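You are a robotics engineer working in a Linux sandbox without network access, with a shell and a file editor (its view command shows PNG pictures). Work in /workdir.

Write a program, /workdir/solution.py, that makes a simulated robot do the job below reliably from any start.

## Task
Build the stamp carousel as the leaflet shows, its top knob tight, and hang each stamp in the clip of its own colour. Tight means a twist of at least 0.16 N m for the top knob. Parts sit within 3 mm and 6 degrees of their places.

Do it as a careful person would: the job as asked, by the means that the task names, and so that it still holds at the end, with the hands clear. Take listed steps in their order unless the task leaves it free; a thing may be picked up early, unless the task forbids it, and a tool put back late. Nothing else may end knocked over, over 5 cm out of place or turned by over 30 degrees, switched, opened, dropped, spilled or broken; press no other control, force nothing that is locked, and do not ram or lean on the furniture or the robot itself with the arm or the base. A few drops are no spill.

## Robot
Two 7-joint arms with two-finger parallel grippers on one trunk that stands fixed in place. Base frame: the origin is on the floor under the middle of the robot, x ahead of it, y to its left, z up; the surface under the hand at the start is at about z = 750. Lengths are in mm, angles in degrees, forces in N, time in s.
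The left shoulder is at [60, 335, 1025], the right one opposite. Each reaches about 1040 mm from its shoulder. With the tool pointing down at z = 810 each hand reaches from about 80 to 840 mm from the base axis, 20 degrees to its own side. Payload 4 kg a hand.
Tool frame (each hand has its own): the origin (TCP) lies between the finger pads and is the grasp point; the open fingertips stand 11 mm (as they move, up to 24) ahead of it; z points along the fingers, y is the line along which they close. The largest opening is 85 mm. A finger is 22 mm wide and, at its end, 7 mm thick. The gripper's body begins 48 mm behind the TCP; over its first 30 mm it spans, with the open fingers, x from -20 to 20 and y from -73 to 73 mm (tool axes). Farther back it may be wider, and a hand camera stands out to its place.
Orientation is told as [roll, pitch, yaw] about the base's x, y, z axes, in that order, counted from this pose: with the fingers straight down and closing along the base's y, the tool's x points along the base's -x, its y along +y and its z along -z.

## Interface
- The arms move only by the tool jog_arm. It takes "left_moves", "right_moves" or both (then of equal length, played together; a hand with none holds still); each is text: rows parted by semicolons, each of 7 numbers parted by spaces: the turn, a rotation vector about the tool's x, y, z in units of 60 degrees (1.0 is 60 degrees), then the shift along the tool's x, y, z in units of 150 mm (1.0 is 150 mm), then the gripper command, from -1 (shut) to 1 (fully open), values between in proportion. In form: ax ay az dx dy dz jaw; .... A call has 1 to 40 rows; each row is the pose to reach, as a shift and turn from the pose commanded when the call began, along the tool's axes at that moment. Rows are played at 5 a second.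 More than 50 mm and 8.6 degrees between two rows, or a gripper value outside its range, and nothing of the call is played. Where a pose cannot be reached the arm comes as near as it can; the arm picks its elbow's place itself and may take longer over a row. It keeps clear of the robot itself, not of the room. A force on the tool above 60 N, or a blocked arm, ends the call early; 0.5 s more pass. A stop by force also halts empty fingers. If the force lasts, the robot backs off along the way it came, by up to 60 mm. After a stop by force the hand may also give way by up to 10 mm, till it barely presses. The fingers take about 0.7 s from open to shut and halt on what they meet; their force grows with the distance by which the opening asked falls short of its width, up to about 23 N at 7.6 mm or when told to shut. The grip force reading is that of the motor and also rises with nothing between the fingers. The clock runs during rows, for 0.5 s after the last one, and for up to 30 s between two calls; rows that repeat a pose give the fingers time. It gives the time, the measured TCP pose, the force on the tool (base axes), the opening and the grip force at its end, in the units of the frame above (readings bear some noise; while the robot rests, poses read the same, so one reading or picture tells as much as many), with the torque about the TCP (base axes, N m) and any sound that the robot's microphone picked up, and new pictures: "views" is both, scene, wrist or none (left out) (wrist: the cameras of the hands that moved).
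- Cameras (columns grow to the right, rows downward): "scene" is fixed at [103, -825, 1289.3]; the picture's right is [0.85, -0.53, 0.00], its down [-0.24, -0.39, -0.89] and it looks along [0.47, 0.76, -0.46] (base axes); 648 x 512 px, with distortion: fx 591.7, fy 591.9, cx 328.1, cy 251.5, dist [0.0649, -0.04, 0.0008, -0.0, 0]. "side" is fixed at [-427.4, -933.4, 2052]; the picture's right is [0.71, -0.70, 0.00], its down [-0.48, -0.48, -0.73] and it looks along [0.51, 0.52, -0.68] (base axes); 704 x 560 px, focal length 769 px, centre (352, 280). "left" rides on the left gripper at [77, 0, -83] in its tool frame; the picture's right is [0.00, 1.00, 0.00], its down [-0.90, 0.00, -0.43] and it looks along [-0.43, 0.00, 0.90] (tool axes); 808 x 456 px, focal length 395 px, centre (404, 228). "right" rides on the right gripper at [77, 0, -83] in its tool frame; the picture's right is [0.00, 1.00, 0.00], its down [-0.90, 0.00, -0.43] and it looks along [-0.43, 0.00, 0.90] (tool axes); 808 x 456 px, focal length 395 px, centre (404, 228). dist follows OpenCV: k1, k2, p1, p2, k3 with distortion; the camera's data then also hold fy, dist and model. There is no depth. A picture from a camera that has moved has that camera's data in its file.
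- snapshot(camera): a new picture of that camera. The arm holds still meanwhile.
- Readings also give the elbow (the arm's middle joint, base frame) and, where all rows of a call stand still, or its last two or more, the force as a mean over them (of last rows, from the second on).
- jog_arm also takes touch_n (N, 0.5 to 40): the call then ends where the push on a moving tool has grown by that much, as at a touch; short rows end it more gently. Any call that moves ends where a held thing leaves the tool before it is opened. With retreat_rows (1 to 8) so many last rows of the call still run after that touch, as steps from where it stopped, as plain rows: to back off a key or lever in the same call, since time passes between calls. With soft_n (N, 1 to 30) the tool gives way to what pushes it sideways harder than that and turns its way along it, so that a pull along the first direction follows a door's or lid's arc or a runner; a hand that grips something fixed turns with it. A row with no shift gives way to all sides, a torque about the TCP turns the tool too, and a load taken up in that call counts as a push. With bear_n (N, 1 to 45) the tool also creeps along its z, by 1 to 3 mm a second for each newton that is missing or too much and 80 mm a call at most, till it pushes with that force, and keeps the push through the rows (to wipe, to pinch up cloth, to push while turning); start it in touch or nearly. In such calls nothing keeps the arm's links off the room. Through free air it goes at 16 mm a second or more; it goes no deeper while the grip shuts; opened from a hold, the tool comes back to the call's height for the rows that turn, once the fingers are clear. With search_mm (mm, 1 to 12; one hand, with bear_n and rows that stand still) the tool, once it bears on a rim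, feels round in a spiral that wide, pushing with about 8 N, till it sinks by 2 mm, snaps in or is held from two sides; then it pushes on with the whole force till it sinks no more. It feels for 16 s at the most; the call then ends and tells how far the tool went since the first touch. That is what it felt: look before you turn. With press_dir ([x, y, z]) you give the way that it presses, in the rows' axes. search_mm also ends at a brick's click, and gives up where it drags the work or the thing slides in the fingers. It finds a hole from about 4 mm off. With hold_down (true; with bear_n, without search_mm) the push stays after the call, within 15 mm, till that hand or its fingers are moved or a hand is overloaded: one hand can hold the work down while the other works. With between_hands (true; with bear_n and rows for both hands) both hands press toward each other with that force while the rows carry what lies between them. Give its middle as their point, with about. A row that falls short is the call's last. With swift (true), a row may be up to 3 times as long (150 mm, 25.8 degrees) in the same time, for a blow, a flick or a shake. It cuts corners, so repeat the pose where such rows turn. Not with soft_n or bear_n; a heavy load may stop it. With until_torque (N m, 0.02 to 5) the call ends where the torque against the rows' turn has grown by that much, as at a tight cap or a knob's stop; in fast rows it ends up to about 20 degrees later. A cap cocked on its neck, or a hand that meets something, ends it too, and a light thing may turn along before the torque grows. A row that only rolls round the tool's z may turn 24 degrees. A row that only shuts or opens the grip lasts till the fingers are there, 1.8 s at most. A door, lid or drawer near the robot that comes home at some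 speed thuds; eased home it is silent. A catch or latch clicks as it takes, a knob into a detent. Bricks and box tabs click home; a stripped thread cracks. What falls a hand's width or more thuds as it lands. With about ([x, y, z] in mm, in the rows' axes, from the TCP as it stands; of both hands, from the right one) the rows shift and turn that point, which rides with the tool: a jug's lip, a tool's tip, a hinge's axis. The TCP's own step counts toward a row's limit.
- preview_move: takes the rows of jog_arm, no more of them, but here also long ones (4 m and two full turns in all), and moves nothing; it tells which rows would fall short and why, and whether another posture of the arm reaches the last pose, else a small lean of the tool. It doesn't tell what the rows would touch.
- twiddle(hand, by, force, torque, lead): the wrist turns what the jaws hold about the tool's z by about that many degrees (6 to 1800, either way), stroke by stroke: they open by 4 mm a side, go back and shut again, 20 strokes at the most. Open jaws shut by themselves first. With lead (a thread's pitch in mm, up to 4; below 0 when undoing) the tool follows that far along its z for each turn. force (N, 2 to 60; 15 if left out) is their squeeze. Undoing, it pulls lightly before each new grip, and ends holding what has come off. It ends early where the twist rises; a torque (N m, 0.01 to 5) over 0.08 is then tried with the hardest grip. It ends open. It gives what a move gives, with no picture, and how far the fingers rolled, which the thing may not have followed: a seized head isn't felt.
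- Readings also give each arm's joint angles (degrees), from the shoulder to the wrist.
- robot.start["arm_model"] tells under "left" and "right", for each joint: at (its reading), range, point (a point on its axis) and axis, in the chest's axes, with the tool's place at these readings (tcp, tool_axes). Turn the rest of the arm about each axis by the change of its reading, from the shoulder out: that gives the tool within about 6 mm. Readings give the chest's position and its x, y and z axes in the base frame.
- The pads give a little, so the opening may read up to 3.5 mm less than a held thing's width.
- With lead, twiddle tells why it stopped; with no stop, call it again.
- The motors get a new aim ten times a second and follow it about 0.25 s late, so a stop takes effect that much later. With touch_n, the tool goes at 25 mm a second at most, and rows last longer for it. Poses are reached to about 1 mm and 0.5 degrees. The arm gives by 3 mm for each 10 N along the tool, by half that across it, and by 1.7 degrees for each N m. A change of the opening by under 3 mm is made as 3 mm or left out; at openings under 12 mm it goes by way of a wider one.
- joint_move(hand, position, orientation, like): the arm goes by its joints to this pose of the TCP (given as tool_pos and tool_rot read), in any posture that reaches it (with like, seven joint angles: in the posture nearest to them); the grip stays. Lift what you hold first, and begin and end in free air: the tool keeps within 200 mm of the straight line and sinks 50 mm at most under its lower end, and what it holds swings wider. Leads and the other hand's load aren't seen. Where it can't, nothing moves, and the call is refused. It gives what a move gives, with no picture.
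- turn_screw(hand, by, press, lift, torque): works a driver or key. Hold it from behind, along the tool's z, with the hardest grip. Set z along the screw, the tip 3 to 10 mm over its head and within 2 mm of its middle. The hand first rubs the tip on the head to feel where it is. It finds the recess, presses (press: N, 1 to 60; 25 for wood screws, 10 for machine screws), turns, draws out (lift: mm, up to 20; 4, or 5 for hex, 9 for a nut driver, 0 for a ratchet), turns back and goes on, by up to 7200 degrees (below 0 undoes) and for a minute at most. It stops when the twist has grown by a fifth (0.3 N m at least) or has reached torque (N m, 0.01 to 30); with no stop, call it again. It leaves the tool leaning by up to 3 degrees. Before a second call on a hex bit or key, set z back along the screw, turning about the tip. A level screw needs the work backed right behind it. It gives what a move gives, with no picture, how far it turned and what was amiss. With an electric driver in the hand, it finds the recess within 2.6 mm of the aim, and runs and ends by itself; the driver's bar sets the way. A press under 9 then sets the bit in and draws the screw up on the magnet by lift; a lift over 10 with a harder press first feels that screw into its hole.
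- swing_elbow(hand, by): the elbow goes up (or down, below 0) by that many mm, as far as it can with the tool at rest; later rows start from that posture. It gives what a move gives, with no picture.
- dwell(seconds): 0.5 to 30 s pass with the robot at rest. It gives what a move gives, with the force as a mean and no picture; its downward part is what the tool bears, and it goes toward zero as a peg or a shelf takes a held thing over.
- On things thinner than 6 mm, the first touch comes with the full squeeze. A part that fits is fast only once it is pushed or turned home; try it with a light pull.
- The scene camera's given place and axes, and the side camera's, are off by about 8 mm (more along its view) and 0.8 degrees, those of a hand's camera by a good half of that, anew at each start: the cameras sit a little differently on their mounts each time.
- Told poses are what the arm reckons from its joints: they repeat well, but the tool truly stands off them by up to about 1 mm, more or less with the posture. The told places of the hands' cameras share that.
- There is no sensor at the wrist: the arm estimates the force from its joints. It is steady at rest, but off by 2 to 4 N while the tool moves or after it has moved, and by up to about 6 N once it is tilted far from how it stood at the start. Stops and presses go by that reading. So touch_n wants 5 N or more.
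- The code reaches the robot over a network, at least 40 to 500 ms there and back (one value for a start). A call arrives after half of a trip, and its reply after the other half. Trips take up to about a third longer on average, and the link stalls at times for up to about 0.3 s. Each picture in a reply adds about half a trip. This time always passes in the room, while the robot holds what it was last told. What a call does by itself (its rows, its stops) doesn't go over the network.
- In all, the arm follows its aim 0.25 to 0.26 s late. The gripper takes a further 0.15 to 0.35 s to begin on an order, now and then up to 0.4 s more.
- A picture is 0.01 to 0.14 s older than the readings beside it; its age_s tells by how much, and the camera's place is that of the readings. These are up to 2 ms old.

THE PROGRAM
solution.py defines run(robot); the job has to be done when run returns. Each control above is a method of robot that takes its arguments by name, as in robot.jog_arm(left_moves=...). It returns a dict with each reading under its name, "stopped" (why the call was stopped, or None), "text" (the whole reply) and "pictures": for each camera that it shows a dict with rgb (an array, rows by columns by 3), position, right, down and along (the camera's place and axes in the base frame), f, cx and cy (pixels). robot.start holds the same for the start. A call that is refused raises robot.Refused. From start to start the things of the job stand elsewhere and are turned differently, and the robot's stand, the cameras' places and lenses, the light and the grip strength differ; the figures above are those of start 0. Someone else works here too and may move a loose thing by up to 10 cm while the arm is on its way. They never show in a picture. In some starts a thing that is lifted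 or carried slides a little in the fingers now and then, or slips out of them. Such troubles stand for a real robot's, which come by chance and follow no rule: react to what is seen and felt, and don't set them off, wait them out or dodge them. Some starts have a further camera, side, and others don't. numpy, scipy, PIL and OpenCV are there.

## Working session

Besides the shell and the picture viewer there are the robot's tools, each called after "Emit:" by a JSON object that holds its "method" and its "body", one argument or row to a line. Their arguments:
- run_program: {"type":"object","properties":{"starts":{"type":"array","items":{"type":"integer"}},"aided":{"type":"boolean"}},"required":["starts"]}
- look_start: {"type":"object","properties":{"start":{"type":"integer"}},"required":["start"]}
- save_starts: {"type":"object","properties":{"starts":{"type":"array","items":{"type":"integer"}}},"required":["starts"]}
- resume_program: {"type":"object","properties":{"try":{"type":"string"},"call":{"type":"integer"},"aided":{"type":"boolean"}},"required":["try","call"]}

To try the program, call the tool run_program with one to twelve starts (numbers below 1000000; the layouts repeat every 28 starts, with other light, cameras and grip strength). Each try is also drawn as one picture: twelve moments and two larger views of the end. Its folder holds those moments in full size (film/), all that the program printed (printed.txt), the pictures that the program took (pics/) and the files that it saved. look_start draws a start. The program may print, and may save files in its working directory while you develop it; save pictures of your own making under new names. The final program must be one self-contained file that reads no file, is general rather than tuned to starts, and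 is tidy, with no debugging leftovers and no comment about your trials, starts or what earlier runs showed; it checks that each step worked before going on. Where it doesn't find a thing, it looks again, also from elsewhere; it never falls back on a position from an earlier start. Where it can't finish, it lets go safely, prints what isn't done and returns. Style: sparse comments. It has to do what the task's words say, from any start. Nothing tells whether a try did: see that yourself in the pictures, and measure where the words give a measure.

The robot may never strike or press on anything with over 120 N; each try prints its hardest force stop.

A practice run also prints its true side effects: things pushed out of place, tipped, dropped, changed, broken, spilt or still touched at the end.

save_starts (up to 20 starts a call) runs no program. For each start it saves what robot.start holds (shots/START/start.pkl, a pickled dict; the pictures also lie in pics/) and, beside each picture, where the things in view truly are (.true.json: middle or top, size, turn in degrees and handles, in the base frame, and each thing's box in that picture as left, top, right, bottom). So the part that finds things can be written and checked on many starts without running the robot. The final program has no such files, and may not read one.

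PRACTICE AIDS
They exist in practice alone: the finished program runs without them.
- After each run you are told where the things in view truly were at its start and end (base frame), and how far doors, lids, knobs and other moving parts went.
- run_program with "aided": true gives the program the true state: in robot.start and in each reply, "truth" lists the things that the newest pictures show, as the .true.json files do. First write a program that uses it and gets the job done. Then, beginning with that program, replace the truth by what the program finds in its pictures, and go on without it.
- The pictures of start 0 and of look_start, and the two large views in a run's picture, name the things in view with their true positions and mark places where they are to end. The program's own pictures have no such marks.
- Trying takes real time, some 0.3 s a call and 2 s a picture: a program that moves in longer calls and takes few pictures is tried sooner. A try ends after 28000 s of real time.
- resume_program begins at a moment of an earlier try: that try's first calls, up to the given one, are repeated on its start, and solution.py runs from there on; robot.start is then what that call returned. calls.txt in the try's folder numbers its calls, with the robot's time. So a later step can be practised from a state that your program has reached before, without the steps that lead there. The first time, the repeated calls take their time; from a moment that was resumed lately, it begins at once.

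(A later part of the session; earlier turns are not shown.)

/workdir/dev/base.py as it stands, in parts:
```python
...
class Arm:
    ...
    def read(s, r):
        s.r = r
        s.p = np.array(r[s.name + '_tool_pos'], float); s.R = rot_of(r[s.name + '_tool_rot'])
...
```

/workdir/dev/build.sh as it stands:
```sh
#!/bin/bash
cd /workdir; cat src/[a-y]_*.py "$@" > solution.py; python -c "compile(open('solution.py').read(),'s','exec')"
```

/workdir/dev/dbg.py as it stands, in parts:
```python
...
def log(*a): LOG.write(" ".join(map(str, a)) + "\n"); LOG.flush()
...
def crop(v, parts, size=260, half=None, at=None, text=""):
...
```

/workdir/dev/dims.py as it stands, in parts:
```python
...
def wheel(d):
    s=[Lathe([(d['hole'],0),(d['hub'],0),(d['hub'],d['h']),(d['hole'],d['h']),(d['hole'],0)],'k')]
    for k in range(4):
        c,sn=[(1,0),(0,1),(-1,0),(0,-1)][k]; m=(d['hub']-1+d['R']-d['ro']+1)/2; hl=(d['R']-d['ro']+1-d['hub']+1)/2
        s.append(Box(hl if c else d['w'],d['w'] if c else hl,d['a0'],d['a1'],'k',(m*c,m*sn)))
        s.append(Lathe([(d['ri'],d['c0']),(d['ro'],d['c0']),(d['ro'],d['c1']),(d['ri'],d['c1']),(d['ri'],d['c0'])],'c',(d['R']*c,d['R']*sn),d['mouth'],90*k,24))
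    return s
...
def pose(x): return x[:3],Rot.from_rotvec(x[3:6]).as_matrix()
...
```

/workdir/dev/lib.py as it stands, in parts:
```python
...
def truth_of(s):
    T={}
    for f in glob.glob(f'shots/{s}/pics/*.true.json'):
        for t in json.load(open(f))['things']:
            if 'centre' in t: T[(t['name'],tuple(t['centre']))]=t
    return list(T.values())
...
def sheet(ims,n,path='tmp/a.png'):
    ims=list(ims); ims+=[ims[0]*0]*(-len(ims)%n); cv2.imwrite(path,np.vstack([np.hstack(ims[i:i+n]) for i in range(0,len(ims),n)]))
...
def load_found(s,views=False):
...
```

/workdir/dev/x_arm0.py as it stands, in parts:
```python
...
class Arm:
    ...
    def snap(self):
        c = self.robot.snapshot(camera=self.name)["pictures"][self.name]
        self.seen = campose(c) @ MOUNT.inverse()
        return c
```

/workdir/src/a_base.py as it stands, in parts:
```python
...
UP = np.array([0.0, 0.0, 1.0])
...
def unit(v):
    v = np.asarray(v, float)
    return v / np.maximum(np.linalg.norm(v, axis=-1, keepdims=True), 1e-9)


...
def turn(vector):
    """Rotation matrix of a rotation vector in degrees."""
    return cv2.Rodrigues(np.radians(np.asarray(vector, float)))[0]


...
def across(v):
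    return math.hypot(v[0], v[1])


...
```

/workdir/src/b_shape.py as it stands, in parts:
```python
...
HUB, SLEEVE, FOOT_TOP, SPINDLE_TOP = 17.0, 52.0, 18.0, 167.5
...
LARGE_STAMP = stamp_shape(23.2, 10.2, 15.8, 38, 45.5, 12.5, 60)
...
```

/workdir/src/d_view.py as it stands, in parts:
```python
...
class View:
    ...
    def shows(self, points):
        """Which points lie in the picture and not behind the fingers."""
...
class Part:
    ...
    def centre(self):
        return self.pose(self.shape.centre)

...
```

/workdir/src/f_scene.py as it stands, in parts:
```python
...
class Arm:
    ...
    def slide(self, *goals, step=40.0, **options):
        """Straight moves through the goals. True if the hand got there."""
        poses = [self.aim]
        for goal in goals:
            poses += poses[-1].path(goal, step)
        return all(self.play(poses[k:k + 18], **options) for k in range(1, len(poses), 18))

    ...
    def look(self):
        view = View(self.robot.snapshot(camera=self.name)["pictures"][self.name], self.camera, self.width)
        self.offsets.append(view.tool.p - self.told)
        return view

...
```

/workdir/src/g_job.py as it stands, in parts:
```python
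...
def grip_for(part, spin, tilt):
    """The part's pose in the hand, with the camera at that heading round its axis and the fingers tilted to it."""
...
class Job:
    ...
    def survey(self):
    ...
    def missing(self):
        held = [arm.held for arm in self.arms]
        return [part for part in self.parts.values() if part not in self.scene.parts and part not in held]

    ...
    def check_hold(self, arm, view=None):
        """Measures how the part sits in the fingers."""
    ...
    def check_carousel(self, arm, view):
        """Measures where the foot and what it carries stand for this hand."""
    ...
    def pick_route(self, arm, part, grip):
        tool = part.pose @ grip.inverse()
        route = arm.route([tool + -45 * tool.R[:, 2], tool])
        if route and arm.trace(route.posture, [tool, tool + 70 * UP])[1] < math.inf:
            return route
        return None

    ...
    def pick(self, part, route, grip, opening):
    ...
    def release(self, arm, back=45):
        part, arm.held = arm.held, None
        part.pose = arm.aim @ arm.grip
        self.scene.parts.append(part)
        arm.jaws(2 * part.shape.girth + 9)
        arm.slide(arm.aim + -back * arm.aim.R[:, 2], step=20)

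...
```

```bash
cd /workdir && awk '/plan second sleeve/{f=1} f' runs/014_start19/log.txt | grep -v "look e" | cut -c1-900 | tail -48 | cut -c1-1000; tail -14 runs/014_start19/calls.txt
```

```text
       hold second sleeve 0.81 [ 0.1 -0.  -0.1] [ 0.1 -0.1  0.8]
       foot 0.70 [490.2  46.7 750.5] [-0.2 -1.3  0.8]
 182.3 r to [490.4  46.8 982.1] miss [ 0.1  0.4 -0.4  0.1 -0.1 -0. ] F [-1.8  2.  -1.5] M [-0.5, -0.24, 0.08] w 17.7 
 186.4 r to [490.4  46.8 898.6] miss [-0.1  0.1 -0.1  0.1 -0.1 -0. ] F [-1.5  1.8 -1.5] M [-0.42, -0.17, 0.07] w 17.7 
 187.9 r to [490.4  46.8 898.6] miss [-0.   0.1  0.1  0.1 -0.1 -0. ] F [-1.4  1.9 -1.1] M [-0.43, -0.15, 0.07] w 27.5 
 189.3 r to [491.1  47.  968.6] miss [ 0.4 -0.1  0.1  0.1 -0.1 -0. ] F [-1.4  1.4  0.1] M [-0.28, -0.03, -0.02] w 27.5 
       foot 0.71 [490.3  46.7 750.7] [ 0.1 -0.   0.2]
plan small wheel 0.21245813369750977 right
 192.6 r to [ 489.  -330.8  883.9] miss [-0.3 -0.1 -0.4  0.2  0.1  0.1] F [-0.9  0.  -1.4] M [-0.13, -0.07, 0.13] w 27.5 
 194.2 r to [ 489.  -330.8  833.7] miss [ 0.1 -0.1  0.   0.2  0.1  0.2] F [ 0.4  0.7 -1.7] M [-0.13, 0.24, 0.24] w 40.3 
 195.3 r to [ 489.  -330.8  833.7] miss [ 0.2 -0.1  0.1  0.2  0.1  0.2] F [ 0.4  0.7 -1.7] M [-0.14, 0.23, 0.23] w 40.3 
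 196.6 r to [ 488.9 -330.4  813.3] miss [ 0.2 -0.2  0.3  0.2  0.1  0.2] F [-1.9  1.4 -0.9] M [-0.45, -0.27, -0.02] w 40.3 
 198.3 r to [ 488.9 -330.4  788.3] miss [-0.3  0.1 -0.6  0.2  0.1  0.2] F [-1.3  0.5 -1. ] M [-0.18, -0.04, 0.07] w 40.3 
 199.8 r to [ 488.9 -330.4  788.3] miss [-0.2  0.1 -0.3  0.2  0.1  0.2] F [-1.1  0.6 -0.7] M [-0.16, -0.01, 0.06] w 26.7 
 200.6 r to [ 488.9 -330.4  798.3] miss [ 0.1 -0.1 -0.1  0.2  0.1  0.2] F [-1.6  2.  -2.8] M [-0.41, -0.05, -0.01] w 26.7 
 201.9 r to [ 488.9 -330.4  858.3] miss [-0.4  0.   0.2  0.2  0.1  0.2] F [-1.4 -0.5 -1.9] M [-0.07, -0.04, 0.11] w 26.7 
       hold small wheel 0.73 [ 0.2 -0.  -0.3] [-0.1 -0.2  0.4]
 203.6 r to [ 488.9 -330.4  940.8] miss [-0.1 -0.2  0.2  0.2  0.1  0.2] F [-0.6  1.8 -2.5] M [-0.35, -0.02, -0.07] w 26.7 
 212.8 r to [490.1  46.8 966.7] miss [ 0.1 -0.6 -0.2 -0.2  0.1  0.2] F [-0.8  1.  -0.3] M [-0.33, -0.09, -0.02] w 26.7 
       hold small wheel 0.75 [ 0.  0. -0.] [-0.   0.1  0.1]
       foot 0.70 [490.3  46.6 750.9] [ 0.  -0.   0.2]
 214.2 r to [490.1  46.8 952. ] miss [ 0.5  0.5 -0.3  0.2 -0.1  0. ] F [-1.3  1.3 -1.4] M [-0.37, -0.06, 0.06] w 26.7 
 216.3 r to [490.1  46.8 920.5] miss [ 0.  -0.2 -0.5  0.1 -0.   0. ] F [-1.2  2.9 -3.3] M [-0.5, -0.07, 0.08] w 26.7 
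 217.8 r to [490.1  46.8 920.5] miss [ 0.2 -0.3  0.2  0.1 -0.   0. ] F [-1.7  2.4 -3.1] M [-0.53, -0.02, 0.03] w 36.8 
 219.3 r to [490.   46.9 990.5] miss [-0.  -0.5 -0.1  0.1 -0.   0. ] F [-1.9  1.1 -1.5] M [-0.21, -0.12, -0.06] w 36.8 
[490.2  46.5 888.8] -28.941364147440087
       foot 0.71 [490.4  46.6 750.9] [ 0.1 -0.1 -0. ]
plan knob 0.5534319877624512 right
 231.7 r to [ 536.8 -240.2  883.9] miss [-0.4 -0.   0.1  0.2 -0.1 -0.1] F [-0.8  1.7 -0.8] M [-0.39, 0.16, 0.24] w 36.8 
 233.2 r to [ 536.8 -240.2  841.2] miss [-0.8 -0.3  0.3  0.2 -0.  -0.1] F [-1.9  1.4 -1.1] M [-0.27, -0.12, 0.06] w 42.0 
 234.3 r to [ 536.8 -240.2  841.2] miss [-0.7 -0.3  0.4  0.2 -0.1 -0.1] F [-1.9  1.4 -1.1] M [-0.27, -0.12, 0.07] w 42.0 
 235.5 r to [ 537.  -240.1  820.7] miss [-0.3 -0.2 -0.2 -0.3  0.1  0.1] F [-0.7  1.3 -0.5] M [-0.3, 0.08, 0.16] w 42.0 
 237.2 r to [ 537.  -240.1  795.7] miss [-0.3 -0.2 -0.4 -0.2  0.1  0.2] F [-0.8  0.2 -0.7] M [-0.09, 0.05, 0.12] w 42.0 
 239.2 r to [ 537.  -240.1  795.7] miss [-0.1 -0.   0.1 -0.2 -0.   0.2] F [-0.6 -0.1 -0.4] M [-0.01, 0.06, 0.18] w 29.6 
 240.3 r to [ 537.  -240.1  805.7] miss [-0.4  0.1 -0.7 -0.2  0.1  0.2] F [ 0.2  0.3 -1.9] M [-0.17, 0.2, 0.08] w 29.6 
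 241.4 r to [ 537.  -240.1  865.7] miss [-0.1 -0.5  0.5 -0.2  0.   0.2] F [-1.1  1.5 -2.2] M [-0.28, 0.0, 0.04] w 29.6 
       hold knob 0.72 [ 0.1 -0.  -0.1] [ 0.  -0.8  0.1]
 242.7 r to [ 537.  -240.1  899.1] miss [-0.3  0.1 -0.4 -0.2  0.1  0.2] F [-2.1  2.  -2.4] M [-0.34, -0.27, 0.07] w 29.6 
 245.0 r to [490.7  46.3 975.4] miss [ 0.2  0.6  0.1  0.1 -0.1  0. ] F [-0.6  0.5 -2.7] M [-0.18, 0.02, -0.08] w 29.6 
       hold knob 0.72 [0. 0. 0.] [-0.1  0.  -0.1]
       foot 0.67 [490.3  46.8 751. ] [-0.1  0.2  0.1]
 246.5 r to [490.6  46.5 960.5] miss [-0.2  0.4  0.3  0.2 -0.2  0. ] F [ 0.4  0.7 -1.6] M [-0.23, 0.09, 0.07] w 29.6 
 248.0 r to [490.6  46.5 945.5] miss [ 0.4  0.5  6.6  0.1 -0.1  0. ] F [-0.6  0.7 -1.1] M [-0.26, -0.13, 0.25] w 29.6 stopped in row 1 (right hand): the force on the tool changed by as much as was asked; the commanded pose now lies on the row's line, as far along as the tool got
None ['time: 271.0', 'left_tool_pos: [306.8, 335.0, 1060.9]', 'left_tool_rot: [0.2, 0.1, -179.9]', 'left_ft_force: [0.2, -1.3, -0.4]', 'left_mean force: [0.19, -1.15, -0.32]', 'left_moment: [0.41, -0.14, 0.02]', 'left_grip_width: 36.8', 'left_gripper_force: 0.1', 'right_tool_pos: [490.4, 47.5, 951.2]', 'right_tool_rot: [-0.2, -1.2, 135.0]', 'right_ft_force: [-1.0, 1.2, -2.1]', 'right_mean force: [-1.36, 1.08, -2.2]', 'right_moment: [-0.22, -0.05, 0.1]', 'right_grip_width: 44.4', 'right_gripper_force: 0.1', 'fingers rolled: 360.0', 'strokes: 3']
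None ['time: 303.9', 'left_tool_pos: [306.8, 335.0, 1060.9]', 'left_tool_rot: [0.2, 0.1, -179.9]', 'left_ft_force: [0.4, -0.3, -0.6]', 'left_mean force: [0.36, -0.32, -0.51]', 'left_moment: [0.19, -0.07, -0.12]', 'left_grip_width: 36.8', 'left_gripper_force: 0.1', 'right_tool_pos: [490.5, 47.2, 950.4]', 'right_tool_rot: [-1.3, -1.4, 134.7]', 'right_ft_force: [-1.4, 2.5, -1.1]', 'right_mean force: [-1.36, 2.3, -1.05]', 'right_moment: [-0.46, 0.0, 0.03]', 'right_grip_width: 44.4', 'right_gripper_force: 0.0', 'fingers rolled: 360.0', 'strokes: 4']
None ['time: 338.6', 'left_tool_pos: [306.7, 335.0, 1060.9]', 'left_tool_rot: [0.2, 0.1, -179.9]', 'left_ft_force: [0.1, 0.2, -0.5]', 'left_mean force: [0.23, 0.19, -0.48]', 'left_moment: [0.02, -0.08, -0.12]', 'left_grip_width: 36.8', 'left_gripper_force: 0.0', 'right_tool_pos: [490.7, 46.9, 951.2]', 'right_tool_rot: [-1.5, -1.3, 134.6]', 'right_ft_force: [-1.4, 0.4, -1.7]', 'right_mean force: [-1.41, 0.42, -1.71]', 'right_moment: [-0.12, -0.13, -0.01]', 'right_grip_width: 44.1', 'right_gripper_force: 0.0', 'fingers rolled: 360.0', 'strokes: 4']
 339.9 r to [ 490.7   46.3 1011.2] miss [ 0.1 -0.3  0.3  0.   0.   0. ] F [-2.1  1.9 -1.9] M [-0.36, -0.24, -0.04] w 44.1 
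       foot 0.63 [490.1  46.5 751.4] [-0.2 -0.2  0.4]
114 245.0 s joint_move
115 245.2 s snapshot
116 246.5 s jog_arm
117 248.0 s jog_arm
118 248.2 s snapshot
119 248.5 s snapshot
120 271.0 s twiddle
121 271.2 s snapshot
122 303.9 s twiddle
123 304.2 s snapshot
124 338.6 s twiddle
125 338.8 s snapshot
126 339.9 s jog_arm
127 340.1 s snapshot
```

View /workdir/runs/014_start19/fits0.png

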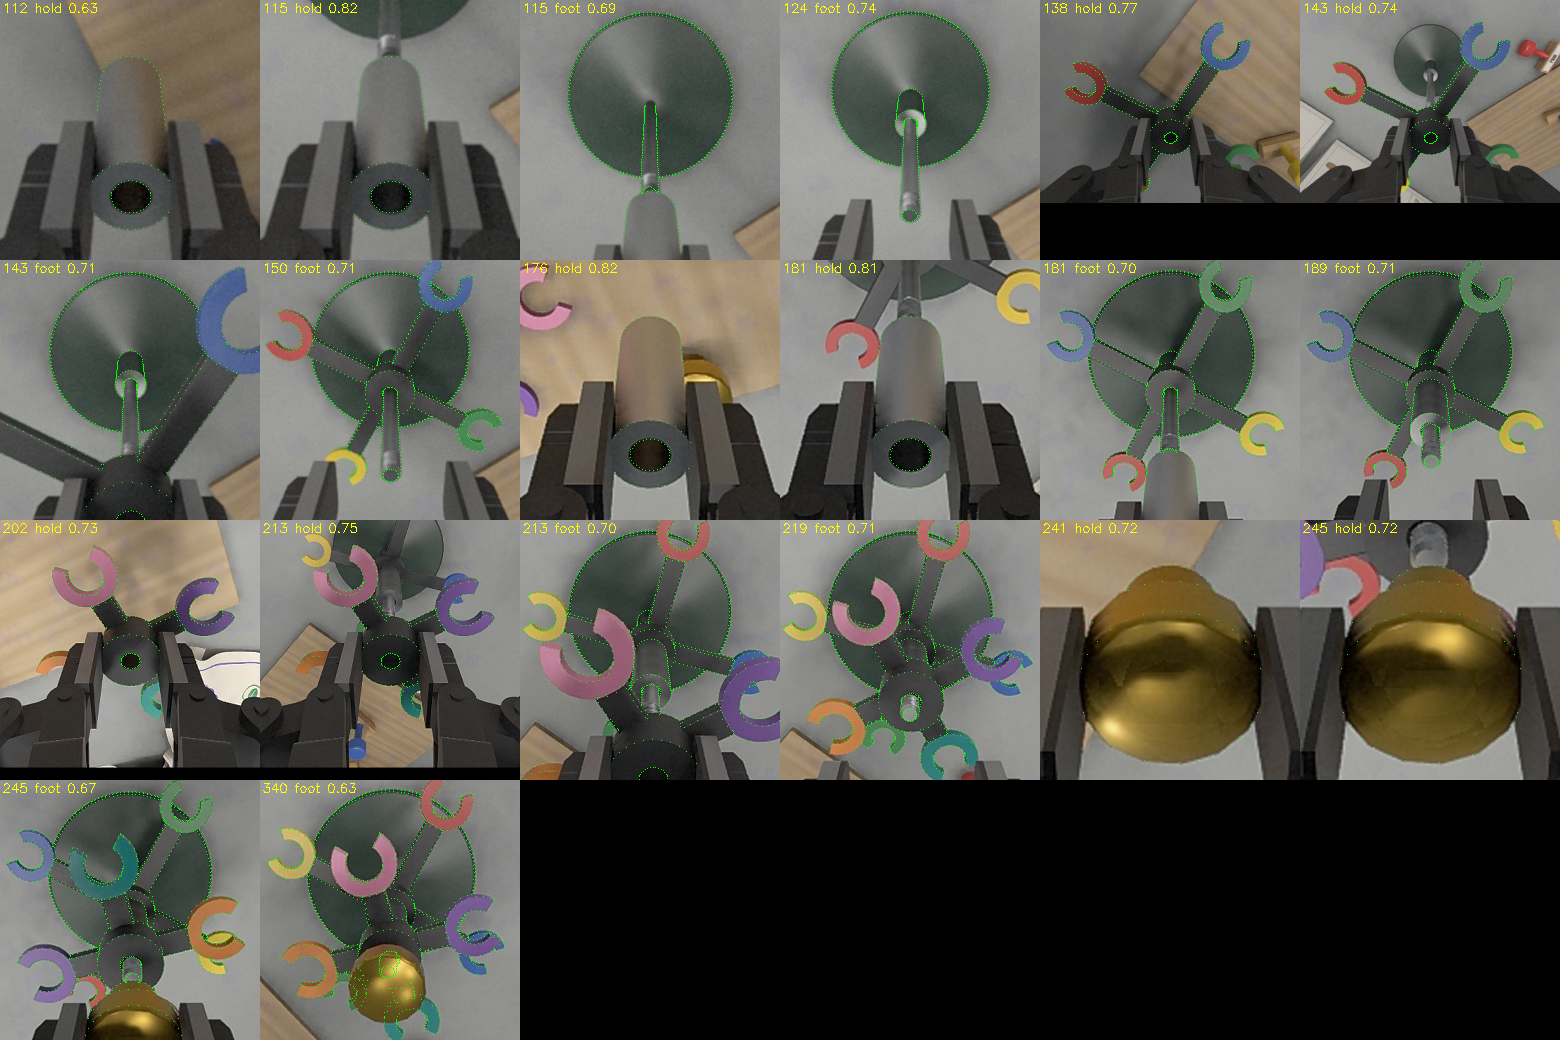

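```bash
cd /workdir && cat > solution.py <<'EOF'
import numpy as np
def run(robot):
    def show(t, r): print(t, r["time"], r["right_tool_pos"], r["right_tool_rot"], "F", r["right_ft_force"], "M", r["right_moment"][2], "w", r["right_grip_width"], (r["stopped"] or "")[:90], [l for l in r["text"].split("\n") if "sound" in l or "hear" in l])
    def roll(a, jaw, **k):
        n = int(abs(a) / 20) + 1
        return robot.jog_arm(right_moves=";".join("0 0 %f 0 0 0 %f" % (a * (i + 1) / n / 60, jaw) for i in range(n)), **k)
    s = robot.start; print(s["right_joint angles"], [(k, v) for k, v in s.items() if "allow" in k])
    show("bear", robot.jog_arm(right_moves="0 0 0 0 0 0 -1;0 0 0 0 0 0 -1;0 0 0 0 0 0 -1;0 0 0 0 0 0 -1", bear_n=5))
    for k in range(12):
        r = roll(180, -1, bear_n=5, until_torque=0.3); show(k, r)
        if r["stopped"]: break
        robot.jog_arm(right_moves="0 0 0 0 0 0 0")
        roll(-180, 0)
        robot.jog_arm(right_moves="0 0 0 0 0 0 -1")
    robot.snapshot(camera="scene")
    print(r["text"])
EOF
```

```text
(no output)
```

Emit:
{"method": "resume_program", "body": {
  "try": "014_start19",
  "call": 117
}}

```text
start 19: the program ran to its end; ended at 362 s after 35 calls; force stops 0; side effects: carousel small is still touched; carousel knob is still touched; picture: runs/015_start19/film.png
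truly, at the start (base frame, mm): carousel foot middle [491.0, 49.0, 834.0], turned -115.0 degrees; spindle sleeve middle [505.0, 230.0, 784.0], turned -67.0 degrees; large clip wheel middle [515.0, 379.0, 766.0], turned 1.0 degrees; red handled stamp middle [359.0, 155.0, 762.0], turned -154.0 degrees; yellow handled stamp middle [365.0, 370.0, 788.0], turned -132.0 degrees; green handled stamp middle [231.0, 387.0, 762.0], turned -128.0 degrees; blue handled stamp middle [391.0, 276.0, 788.0], turned 161.0 degrees; spindle sleeve middle [484.0, -242.0, 784.0], turned -30.0 degrees; small clip wheel middle [490.0, -329.0, 766.0], turned 99.0 degrees; pink handled stamp middle [326.0, -171.0, 783.0], turned -12.0 degrees; orange handled stamp middle [336.0, -366.0, 783.0], turned -111.0 degrees; teal handled stamp middle [374.0, -142.0, 775.0], turned 120.0 degrees; purple handled stamp middle [400.0, -263.0, 783.0], turned -39.0 degrees; top knob middle [538.0, -238.0, 772.0], turned 114.0 degrees; small stamp board middle [424.0, -271.0, 754.0], turned -88.0 degrees; large stamp board middle [403.0, 299.0, 754.0], turned -98.0 degrees
truly, at the end (base frame, mm): carousel foot middle [491.0, 49.0, 834.0], turned -115.0 degrees; spindle sleeve middle [490.0, 49.0, 794.0], turned -80.0 degrees; large clip wheel middle [490.0, 48.0, 828.0], turned -99.0 degrees; red handled stamp middle [359.0, 155.0, 762.0], turned -154.0 degrees; yellow handled stamp middle [365.0, 370.0, 788.0], turned -132.0 degrees; green handled stamp middle [231.0, 387.0, 762.0], turned -128.0 degrees; blue handled stamp middle [391.0, 276.0, 788.0], turned 161.0 degrees; spindle sleeve middle [490.0, 49.0, 863.0], turned -157.0 degrees; small clip wheel middle [491.0, 49.0, 897.0], turned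 -61.0 degrees; pink handled stamp middle [326.0, -171.0, 783.0], turned -12.0 degrees; orange handled stamp middle [336.0, -366.0, 783.0], turned -111.0 degrees; teal handled stamp middle [374.0, -142.0, 775.0], turned 120.0 degrees; purple handled stamp middle [400.0, -263.0, 783.0], turned -39.0 degrees; top knob middle [491.0, 49.0, 923.0], turned -49.0 degrees; large stamp board middle [403.0, 299.0, 754.0], turned -98.0 degrees; small stamp board middle [424.0, -271.0, 754.0], turned -88.0 degrees
[41.1, 39.9, 0.9, 66.0, -1.5, 74.0, 95.1] [("right joints allow a turn about the tool's z of", [300.0, -110.0])]
bear 249.5 [490.9, 47.6, 952.0] [0.2, 0.8, -44.9] F [-1.7, -0.3, 4.6] M 0.26 w 29.6  []
0 254.9 [491.2, 47.6, 951.5] [-0.3, -0.7, 135.2] F [-3.3, -0.9, 5.4] M 0.01 w 29.6  []
1 267.5 [490.7, 47.2, 947.1] [-0.6, -0.7, 135.3] F [-1.2, 1.0, 6.8] M 0.09 w 29.6  []
2 280.0 [490.7, 47.4, 941.6] [-0.4, -0.6, 135.0] F [-2.1, -0.4, 4.1] M 0.2 w 29.6  []
3 294.1 [490.5, 47.6, 937.3] [-0.3, -0.7, 135.4] F [-0.2, -0.5, 5.5] M 0.12 w 29.6  []
4 306.7 [490.8, 47.6, 933.2] [-0.3, -0.6, 135.1] F [-0.6, 0.1, 4.9] M 0.13 w 29.6  []
5 320.9 [490.8, 47.6, 928.5] [-0.3, -0.6, 135.0] F [-1.6, 1.0, 4.9] M 0.04 w 29.3  []
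6 333.6 [490.5, 47.8, 924.1] [-0.5, -0.7, 135.1] F [-1.0, 2.0, 6.1] M 0.05 w 29.3  []
7 345.7 [490.5, 47.9, 919.4] [-0.4, -0.7, 134.9] F [-1.0, 2.0, 5.0] M 0.05 w 29.3  []
8 361.4 [490.7, 47.7, 917.0] [0.0, 0.0, 137.9] F [-1.7, 1.2, -1.2] M 0.0 w 29.3 stopped in row 10 (right hand): the torque grew by the amount asked; the commanded pose is []
time: 361.4
left_tool_pos: [306.6, 335.0, 1060.4]
left_tool_rot: [0.2, 0.1, -179.9]
left_ft_force: [-0.3, 0.5, -1.3]
left_moment: [0.09, -0.15, 0.09]
left_grip_width: 36.8
left_gripper_force: 0.1
left_joint angles: [-0.6, -8.2, 1.0, 111.3, 0.0, 76.9, 1.5]
left_elbow: [0.0, 335.1, 1441.1]
right_tool_pos: [490.7, 47.7, 917.0]
right_tool_rot: [0.0, 0.0, 137.9]
right_ft_force: [-1.7, 1.2, -1.2]
right_moment: [-0.27, -0.23, 0.0]
right_grip_width: 29.3
right_gripper_force: 29.1
right_joint angles: [28.1, 44.5, -26.4, 68.6, 19.2, 71.1, -96.2]
right_elbow: [321.1, -196.9, 1326.9]
right joints allow a turn about the tool's z of: [120.0, -300.0]
chest position: [0.1, 0.1, 1025.0]
chest axes: [[1.0, 0.0, 0.0], [0.0, 1.0, 0.0], [0.0, 0.0, 1.0]]
stopped in row 10 (right hand): the torque grew by the amount asked; the commanded pose is now the measured one
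```

```bash
cd /workdir && cat > solution.py <<'EOF'
import numpy as np
def run(robot):
    for k in range(6):
        r = robot.twiddle(hand="right", by=1080, force=15, torque=0.25, lead=1.0)
        L = r["text"].split("\n")
        print(r["time"], r["right_tool_pos"], r["right_tool_rot"], r["right_grip_width"], r["stopped"], [l for l in L if not l.startswith(("left_", "right_", "chest", "time"))], [k for k in r if not k.startswith(("left_", "right_"))])
        robot.snapshot(camera="right")
        if r["stopped"] or r["fingers rolled"] < 1000: break
    robot.jog_arm(right_moves="0 0 0 0 0 -0.3 0.1")
    robot.snapshot(camera="right");  robot.snapshot(camera="scene")
EOF
```

```text
(no output)
```

Emit:
{"method": "resume_program", "body": {
  "try": "014_start19",
  "call": 117
}}

```text
start 19: the program ran to its end; ended at 391 s after 7 calls; force stops 0; side effects: none; picture: runs/016_start19/film.png
truly, at the start (base frame, mm): carousel foot middle [491.0, 49.0, 834.0], turned -115.0 degrees; spindle sleeve middle [505.0, 230.0, 784.0], turned -67.0 degrees; large clip wheel middle [515.0, 379.0, 766.0], turned 1.0 degrees; red handled stamp middle [359.0, 155.0, 762.0], turned -154.0 degrees; yellow handled stamp middle [365.0, 370.0, 788.0], turned -132.0 degrees; green handled stamp middle [231.0, 387.0, 762.0], turned -128.0 degrees; blue handled stamp middle [391.0, 276.0, 788.0], turned 161.0 degrees; spindle sleeve middle [484.0, -242.0, 784.0], turned -30.0 degrees; small clip wheel middle [490.0, -329.0, 766.0], turned 99.0 degrees; pink handled stamp middle [326.0, -171.0, 783.0], turned -12.0 degrees; orange handled stamp middle [336.0, -366.0, 783.0], turned -111.0 degrees; teal handled stamp middle [374.0, -142.0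, 775.0], turned 120.0 degrees; purple handled stamp middle [400.0, -263.0, 783.0], turned -39.0 degrees; top knob middle [538.0, -238.0, 772.0], turned 114.0 degrees; small stamp board middle [424.0, -271.0, 754.0], turned -88.0 degrees; large stamp board middle [403.0, 299.0, 754.0], turned -98.0 degrees
truly, at the end (base frame, mm): carousel foot middle [490.0, 49.0, 834.0], turned -115.0 degrees; spindle sleeve middle [490.0, 49.0, 794.0], turned -69.0 degrees; large clip wheel middle [491.0, 48.0, 828.0], turned -73.0 degrees; red handled stamp middle [359.0, 155.0, 762.0], turned -154.0 degrees; yellow handled stamp middle [365.0, 370.0, 788.0], turned -132.0 degrees; green handled stamp middle [231.0, 387.0, 762.0], turned -128.0 degrees; blue handled stamp middle [391.0, 276.0, 788.0], turned 161.0 degrees; spindle sleeve middle [490.0, 49.0, 863.0], turned -60.0 degrees; small clip wheel middle [490.0, 49.0, 897.0], turned -29.0 degrees; pink handled stamp middle [326.0, -171.0, 783.0], turned -12.0 degrees; orange handled stamp middle [336.0, -366.0, 783.0], turned -111.0 degrees; teal handled stamp middle [374.0, -142.0, 775.0], turned 120.0 degrees; purple handled stamp middle [400.0, -263.0, 783.0], turned -39.0 degrees; top knob middle [490.0, 49.0, 922.0], turned 40.0 degrees; large stamp board middle [403.0, 299.0, 754.0], turned -98.0 degrees; small stamp board middle [424.0, -271.0, 754.0], turned -88.0 degrees
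314.7 [491.4, 47.8, 951.2] [0.8, 0.3, 35.1] 44.1 None ['fingers rolled: 1000.0', 'strokes: 6'] ['stopped', 'text', 'time', 'chest position', 'chest axes', 'fingers rolled', 'strokes', 'pictures']
388.9 [490.2, 47.2, 950.2] [0.8, 0.1, 45.4] 44.1 None ['fingers rolled: 890.0', 'strokes: 6'] ['stopped', 'text', 'time', 'chest position', 'chest axes', 'fingers rolled', 'strokes', 'pictures']
```

```bash
cd /workdir && tail -8 runs/016_start19/calls.txt; cat > solution.py <<'EOF'
import numpy as np
def run(robot):
    for k in range(5):
        r = robot.twiddle(hand="right", by=720, force=15, torque=0.25, lead=1.0)
        L = r["text"].split("\n")
        print(r["time"], r["right_tool_pos"], r["right_tool_rot"], r["right_grip_width"], r["stopped"], [l for l in L if not l.startswith(("left_", "right_", "chest", "time"))], [k for k in r if not k.startswith(("left_", "right_"))])
        robot.snapshot(camera="right")
        if r["stopped"] or r["fingers rolled"] < 700: break
    robot.jog_arm(right_moves="0 0 0 0 0 -0.3 0.1")
    robot.snapshot(camera="right");  robot.snapshot(camera="scene")
EOF
```

```text
117 248.0 s jog_arm
118 314.7 s twiddle
119 314.9 s snapshot
120 388.9 s twiddle
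121 389.1 s snapshot
122 390.6 s jog_arm
123 390.7 s snapshot
124 391.0 s snapshot
```

Emit:
{"method": "resume_program", "body": {
  "try": "016_start19",
  "call": 121
}}

```text
start 19: the program ran to its end; ended at 430 s after 5 calls; force stops 0; side effects: none; picture: runs/017_start19/film.png
truly, at the start (base frame, mm): carousel foot middle [491.0, 49.0, 834.0], turned -115.0 degrees; spindle sleeve middle [505.0, 230.0, 784.0], turned -67.0 degrees; large clip wheel middle [515.0, 379.0, 766.0], turned 1.0 degrees; red handled stamp middle [359.0, 155.0, 762.0], turned -154.0 degrees; yellow handled stamp middle [365.0, 370.0, 788.0], turned -132.0 degrees; green handled stamp middle [231.0, 387.0, 762.0], turned -128.0 degrees; blue handled stamp middle [391.0, 276.0, 788.0], turned 161.0 degrees; spindle sleeve middle [484.0, -242.0, 784.0], turned -30.0 degrees; small clip wheel middle [490.0, -329.0, 766.0], turned 99.0 degrees; pink handled stamp middle [326.0, -171.0, 783.0], turned -12.0 degrees; orange handled stamp middle [336.0, -366.0, 783.0], turned -111.0 degrees; teal handled stamp middle [374.0, -142.0, 775.0], turned 120.0 degrees; purple handled stamp middle [400.0, -263.0, 783.0], turned -39.0 degrees; top knob middle [538.0, -238.0, 772.0], turned 114.0 degrees; small stamp board middle [424.0, -271.0, 754.0], turned -88.0 degrees; large stamp board middle [403.0, 299.0, 754.0], turned -98.0 degrees
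truly, at the end (base frame, mm): carousel foot middle [490.0, 49.0, 834.0], turned -115.0 degrees; spindle sleeve middle [490.0, 49.0, 794.0], turned -68.0 degrees; large clip wheel middle [491.0, 48.0, 828.0], turned -73.0 degrees; red handled stamp middle [359.0, 155.0, 762.0], turned -154.0 degrees; yellow handled stamp middle [365.0, 370.0, 788.0], turned -132.0 degrees; green handled stamp middle [231.0, 387.0, 762.0], turned -128.0 degrees; blue handled stamp middle [391.0, 276.0, 788.0], turned 161.0 degrees; spindle sleeve middle [490.0, 49.0, 863.0], turned -60.0 degrees; small clip wheel middle [490.0, 49.0, 897.0], turned -29.0 degrees; pink handled stamp middle [326.0, -171.0, 783.0], turned -12.0 degrees; orange handled stamp middle [336.0, -366.0, 783.0], turned -111.0 degrees; teal handled stamp middle [374.0, -142.0, 775.0], turned 120.0 degrees; purple handled stamp middle [400.0, -263.0, 783.0], turned -39.0 degrees; top knob middle [490.0, 49.0, 921.0], turned 133.0 degrees; large stamp board middle [403.0, 299.0, 754.0], turned -98.0 degrees; small stamp board middle [424.0, -271.0, 754.0], turned -88.0 degrees
427.9 [490.8, 47.5, 950.4] [-0.7, -0.2, -160.9] 43.5 the twist at the wrist rose to the torque asked for ['fingers rolled: 245.0', 'strokes: 4', 'stopped: the twist at the wrist rose to the torque asked for'] ['stopped', 'text', 'time', 'chest position', 'chest axes', 'fingers rolled', 'strokes', 'pictures']
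```

```bash
cd /workdir && tail -5 runs/017_start19/calls.txt; cat > solution.py <<'EOF'
import numpy as np
def run(robot):
    print([(k, v) for k, v in robot.start.items() if "allow" in k], robot.start["right_joint angles"])
    def step(a, jaw=-1):
        r = robot.jog_arm(right_moves=";".join(["0 0 %f 0 0 0 %f" % (a / 60, jaw)] * 3))
        return "%.1f:%.2f" % (r["right_tool_rot"][2], r["right_moment"][2])
    print("free", [step(a, 0.03) for a in (-3, -3, -3, 3, 3, 3)])
    print(step(0), step(0))
    print("undo", [step(a) for a in [-0.5] * 4 + [-1] * 4 + [-3] * 14])
    print("do", [step(a) for a in [3] * 28])
    print(step(0, 0.03))
    robot.jog_arm(right_moves="0 0 0 0 0 -0.3 0.1")
EOF
```

```text
122 427.9 s twiddle
123 428.1 s snapshot
124 429.6 s jog_arm
125 429.9 s snapshot
126 430.1 s snapshot
```

Emit:
{"method": "resume_program", "body": {
  "try": "017_start19",
  "call": 122
}}

```text
start 19: the program ran to its end; ended at 507 s after 60 calls; force stops 0; side effects: none; picture: runs/018_start19/film.png
truly, at the start (base frame, mm): carousel foot middle [491.0, 49.0, 834.0], turned -115.0 degrees; spindle sleeve middle [505.0, 230.0, 784.0], turned -67.0 degrees; large clip wheel middle [515.0, 379.0, 766.0], turned 1.0 degrees; red handled stamp middle [359.0, 155.0, 762.0], turned -154.0 degrees; yellow handled stamp middle [365.0, 370.0, 788.0], turned -132.0 degrees; green handled stamp middle [231.0, 387.0, 762.0], turned -128.0 degrees; blue handled stamp middle [391.0, 276.0, 788.0], turned 161.0 degrees; spindle sleeve middle [484.0, -242.0, 784.0], turned -30.0 degrees; small clip wheel middle [490.0, -329.0, 766.0], turned 99.0 degrees; pink handled stamp middle [326.0, -171.0, 783.0], turned -12.0 degrees;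 orange handled stamp middle [336.0, -366.0, 783.0], turned -111.0 degrees; teal handled stamp middle [374.0, -142.0, 775.0], turned 120.0 degrees; purple handled stamp middle [400.0, -263.0, 783.0], turned -39.0 degrees; top knob middle [538.0, -238.0, 772.0], turned 114.0 degrees; small stamp board middle [424.0, -271.0, 754.0], turned -88.0 degrees; large stamp board middle [403.0, 299.0, 754.0], turned -98.0 degrees
truly, at the end (base frame, mm): carousel foot middle [490.0, 49.0, 834.0], turned -116.0 degrees; spindle sleeve middle [490.0, 49.0, 794.0], turned -69.0 degrees; large clip wheel middle [491.0, 48.0, 828.0], turned -74.0 degrees; red handled stamp middle [359.0, 155.0, 762.0], turned -154.0 degrees; yellow handled stamp middle [365.0, 370.0, 788.0], turned -132.0 degrees; green handled stamp middle [231.0, 387.0, 762.0], turned -128.0 degrees; blue handled stamp middle [391.0, 276.0, 788.0], turned 161.0 degrees; spindle sleeve middle [490.0, 49.0, 863.0], turned -61.0 degrees; small clip wheel middle [490.0, 49.0, 897.0], turned -30.0 degrees; pink handled stamp middle [326.0, -171.0, 783.0], turned -12.0 degrees; orange handled stamp middle [336.0, -366.0, 783.0], turned -111.0 degrees; teal handled stamp middle [374.0, -142.0, 775.0], turned 120.0 degrees; purple handled stamp middle [400.0, -263.0, 783.0], turned -39.0 degrees; top knob middle [490.0, 49.0, 921.0], turned 129.0 degrees; large stamp board middle [403.0, 299.0, 754.0], turned -98.0 degrees; small stamp board middle [424.0, -271.0, 754.0], turned -88.0 degrees
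[] [38.0, 40.2, -5.4, 66.0, 2.9, 73.8, -23.8]
free ['-157.8:0.06', '-155.0:-0.08', '-151.8:0.04', '-155.0:0.07', '-157.7:0.07', '-161.0:0.14']
-160.9:0.15 -160.9:0.15
undo ['-160.8:-0.10', '-160.3:-0.17', '-159.7:-0.13', '-159.7:-0.09', '-158.3:-0.23', '-157.5:-0.26', '-156.4:-0.21', '-155.4:-0.24', '-152.4:-0.10', '-149.3:-0.03', '-146.0:0.01', '-143.4:-0.09', '-140.2:-0.03', '-137.1:-0.04', '-133.9:-0.03', '-131.0:-0.01', '-127.9:0.11', '-125.2:0.04', '-122.0:0.09', '-119.2:-0.03', '-116.0:0.14', '-112.9:0.01']
do ['-115.8:0.07', '-118.6:0.04', '-121.8:0.00', '-125.0:0.07', '-127.9:0.10', '-131.0:0.01', '-133.8:0.14', '-136.6:0.13', '-139.9:0.15', '-142.6:0.22', '-145.5:0.12', '-148.7:0.23', '-151.7:0.39', '-154.4:0.36', '-157.4:0.28', '-160.2:0.46', '-163.4:0.30', '-166.3:0.47', '-169.2:0.51', '-171.9:0.52', '-175.3:0.34', '-178.3:0.34', '178.5:0.41', '175.6:0.36', '172.7:0.46', '170.0:0.61', '166.6:0.46', '163.6:0.38']
163.1:0.05
```

```bash
cd /workdir
cat > dev/t_foot.py <<'EOF'
exec(open('/workdir/dev/lib.py').read())
for s in range(28):
    T=truth_of(s); f=[t for t in T if 'foot' in t['name']][0]; c=np.array(f['centre'])
    B=[np.array(t['centre']) for t in T if 'board' in t['name']]
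    near=sorted((across(np.array(t['centre'])-c),t['name'][:12]) for t in T if 'board' not in t['name'] and 'foot' not in t['name'])[0]
    print(s,c[:2].round(),c[2].round(),'L %.0f R %.0f'%(across(c-(60,335,0)),across(c-(60,-335,0))),'boards',[tuple(b[:2].round().astype(int).tolist()) for b in B],'near %.0f %s'%near)
EOF
python dev/t_foot.py
```

```text
0 [591. -53.] 834.0 L 658 R 601 boards [(508, 241), (503, -324)] near 126 top knob
1 [509.  22.] 834.0 L 547 R 574 boards [(504, 300), (503, -258)] near 147 spindle slee
2 [418.  -6.] 834.0 L 494 R 486 boards [(405, -265), (409, 276)] near 127 orange handl
3 [462.  19.] 834.0 L 511 R 536 boards [(443, 256), (450, -267)] near 102 spindle slee
4 [518. -79.] 834.0 L 617 R 525 boards [(458, -331), (476, 232)] near 180 pink handled
5 [503. -77.] 834.0 L 605 R 513 boards [(373, -352)] near 129 spindle slee
6 [450.   9.] 834.0 L 508 R 520 boards [(474, 239), (450, -282)] near 162 spindle slee
7 [566.  30.] 834.0 L 591 R 624 boards [(551, -232), (536, 263)] near 82 green handle
8 [584.  42.] 834.0 L 600 R 646 boards [(518, -218), (558, 339)] near 133 pink handled
9 [575. -88.] 834.0 L 666 R 571 boards [(534, -334), (518, 134)] near 146 green handle
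10 [637. -82.] 834.0 L 712 R 630 boards [(505, -301), (562, 242)] near 130 top knob
11 [624. -40.] 834.0 L 677 R 636 boards [(555, 214), (487, -330)] near 104 spindle slee
12 [566. -40.] 834.0 L 630 R 586 boards [(522, -261), (572, 275)] near 186 purple handl
13 [429.  19.] 834.0 L 486 R 511 boards [(424, -260)] near 115 green handle
14 [ 599. -104.] 834.0 L 695 R 586 boards [(509, -345), (512, 149)] near 114 green handle
15 [565. -89.] 834.0 L 659 R 562 boards [(481, -313), (423, 210)] near 123 purple handl
16 [516.  13.] 834.0 L 558 R 574 boards [(506, -244), (509, 291)] near 162 yellow handl
17 [ 497. -139.] 834.0 L 645 R 479 boards [(458, -367)] near 122 teal handled
18 [495. -40.] 834.0 L 574 R 526 boards [(441, -300), (426, 233)] near 137 spindle slee
19 [491.  49.] 834.0 L 517 R 577 boards [(424, -271), (403, 299)] near 169 red handled 
20 [526.  -8.] 834.0 L 579 R 569 boards [(455, 271), (501, -262)] near 136 red handled 
21 [ 430. -124.] 834.0 L 590 R 426 boards [(392, 166), (417, -349)] near 140 yellow handl
22 [483.   0.] 834.0 L 540 R 540 boards [(451, -330), (458, 222)] near 127 spindle slee
23 [603.  44.] 834.0 L 616 R 662 boards [(488, -257), (490, 256)] near 114 spindle slee
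24 [672. -53.] 834.0 L 725 R 674 boards [(567, 180), (555, -365)] near 212 purple handl
25 [621. -69.] 834.0 L 691 R 621 boards [(533, -364), (535, 187)] near 184 blue handled
26 [546.  31.] 834.0 L 573 R 608 boards [(530, -228), (453, 282)] near 142 orange handl
27 [531.  20.] 834.0 L 567 R 590 boards [(532, 271), (523, -243)] near 107 red handled 
```

```bash
cd /workdir && cat > dev/x_foot.py <<'EOF'


def run(robot):
    job = Job(robot); job.survey(); log([p.name for p in job.missing()])
    foot = job.foot; arm = job.arms[1]
    for spin in (180, 150, 210, 120, 90):
        grip = grip_for(foot, spin, 0); route = job.pick_route(arm, foot, grip)
        if route: break
    job.pick(foot, route, grip, 30)
    log(robot.dwell(seconds=1)["right_mean force"])
    arm.slide(arm.aim + (-130, 30, 0), step=20); job.check_hold(arm)
    arm.slide(arm.aim + -11 * UP, touch_n=6)
    job.release(arm, 60); job.check_carousel(arm, arm.look())
EOF
dev/build.sh dev/dbg.py dev/x_foot.py; python - <<'EOF'
exec(open('/workdir/dev/lib.py').read())
ims=[]
for s in (0,3,19):
    P,B,V=load_found(s,True)
    for p in P:
        if p.shape is LARGE_STAMP and p.name[0] in 'ry':
            for sg in (1,-1):
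                n=p.pose.R[:,1]*sg
                vs=[v for v in V if v.shows(p.centre[None])[0]]
                v=max(vs,key=lambda v:unit(v.eye.p-p.centre)@n*300/np.linalg.norm(v.eye.p-p.centre))
                ims.append(crop(v,[p],190,half=30,at=p.pose(UP*14)))
sheet(ims,6)
EOF
```

```text
(no output)
```

Emit:
{"method": "run_program", "body": {
  "starts": [24]
}}

```text
start 24: the program ran to its end; ended at 113 s after 41 calls; force stops 0; side effects: none; picture: runs/019_start24/film.png
truly, at the start (base frame, mm): carousel foot middle [672.0, -53.0, 834.0], turned -99.0 degrees; spindle sleeve middle [483.0, 137.0, 784.0], turned 68.0 degrees; large clip wheel middle [666.0, 226.0, 766.0], turned 61.0 degrees; red handled stamp middle [390.0, 245.0, 762.0], turned 95.0 degrees; yellow handled stamp middle [539.0, 264.0, 788.0], turned -16.0 degrees; green handled stamp middle [415.0, 173.0, 785.0], turned -29.0 degrees; blue handled stamp middle [479.0, 35.0, 762.0], turned 19.0 degrees; spindle sleeve middle [482.0, -356.0, 784.0], turned 56.0 degrees; small clip wheel middle [678.0, -413.0, 766.0], turned -118.0 degrees; pink handled stamp middle [408.0, -243.0, 775.0], turned -174.0 degrees; orange handled stamp middle [533.0, -418.0, 783.0], turned 146.0 degrees; teal handled stamp middle [501.0, -469.0, 783.0], turned 156.0 degrees; purple handled stamp middle [688.0, -264.0, 783.0], turned -17.0 degrees; top knob middle [528.0, -303.0, 772.0], turned -42.0 degrees; large stamp board middle [567.0, 180.0, 754.0], turned -101.0 degrees; small stamp board middle [555.0, -365.0, 754.0], turned -90.0 degrees
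truly, at the end (base frame, mm): carousel foot middle [541.0, -23.0, 834.0], turned -99.0 degrees; spindle sleeve middle [483.0, 137.0, 784.0], turned 68.0 degrees; large clip wheel middle [666.0, 226.0, 766.0], turned 61.0 degrees; red handled stamp middle [390.0, 245.0, 762.0], turned 95.0 degrees; yellow handled stamp middle [539.0, 264.0, 788.0], turned -16.0 degrees; green handled stamp middle [415.0, 173.0, 785.0], turned -29.0 degrees; blue handled stamp middle [473.0, 38.0, 762.0], turned 13.0 degrees; spindle sleeve middle [482.0, -356.0, 784.0], turned 56.0 degrees; small clip wheel middle [678.0, -413.0, 766.0], turned -118.0 degrees; pink handled stamp middle [408.0, -243.0, 775.0], turned -174.0 degrees; orange handled stamp middle [533.0, -418.0, 783.0], turned 146.0 degrees; teal handled stamp middle [501.0, -469.0, 783.0], turned 156.0 degrees; purple handled stamp middle [688.0, -264.0, 783.0], turned -17.0 degrees; top knob middle [528.0, -303.0, 772.0], turned -42.0 degrees; large stamp board middle [567.0, 180.0, 754.0], turned -101.0 degrees; small stamp board middle [555.0, -365.0, 754.0], turned -90.0 degrees
```

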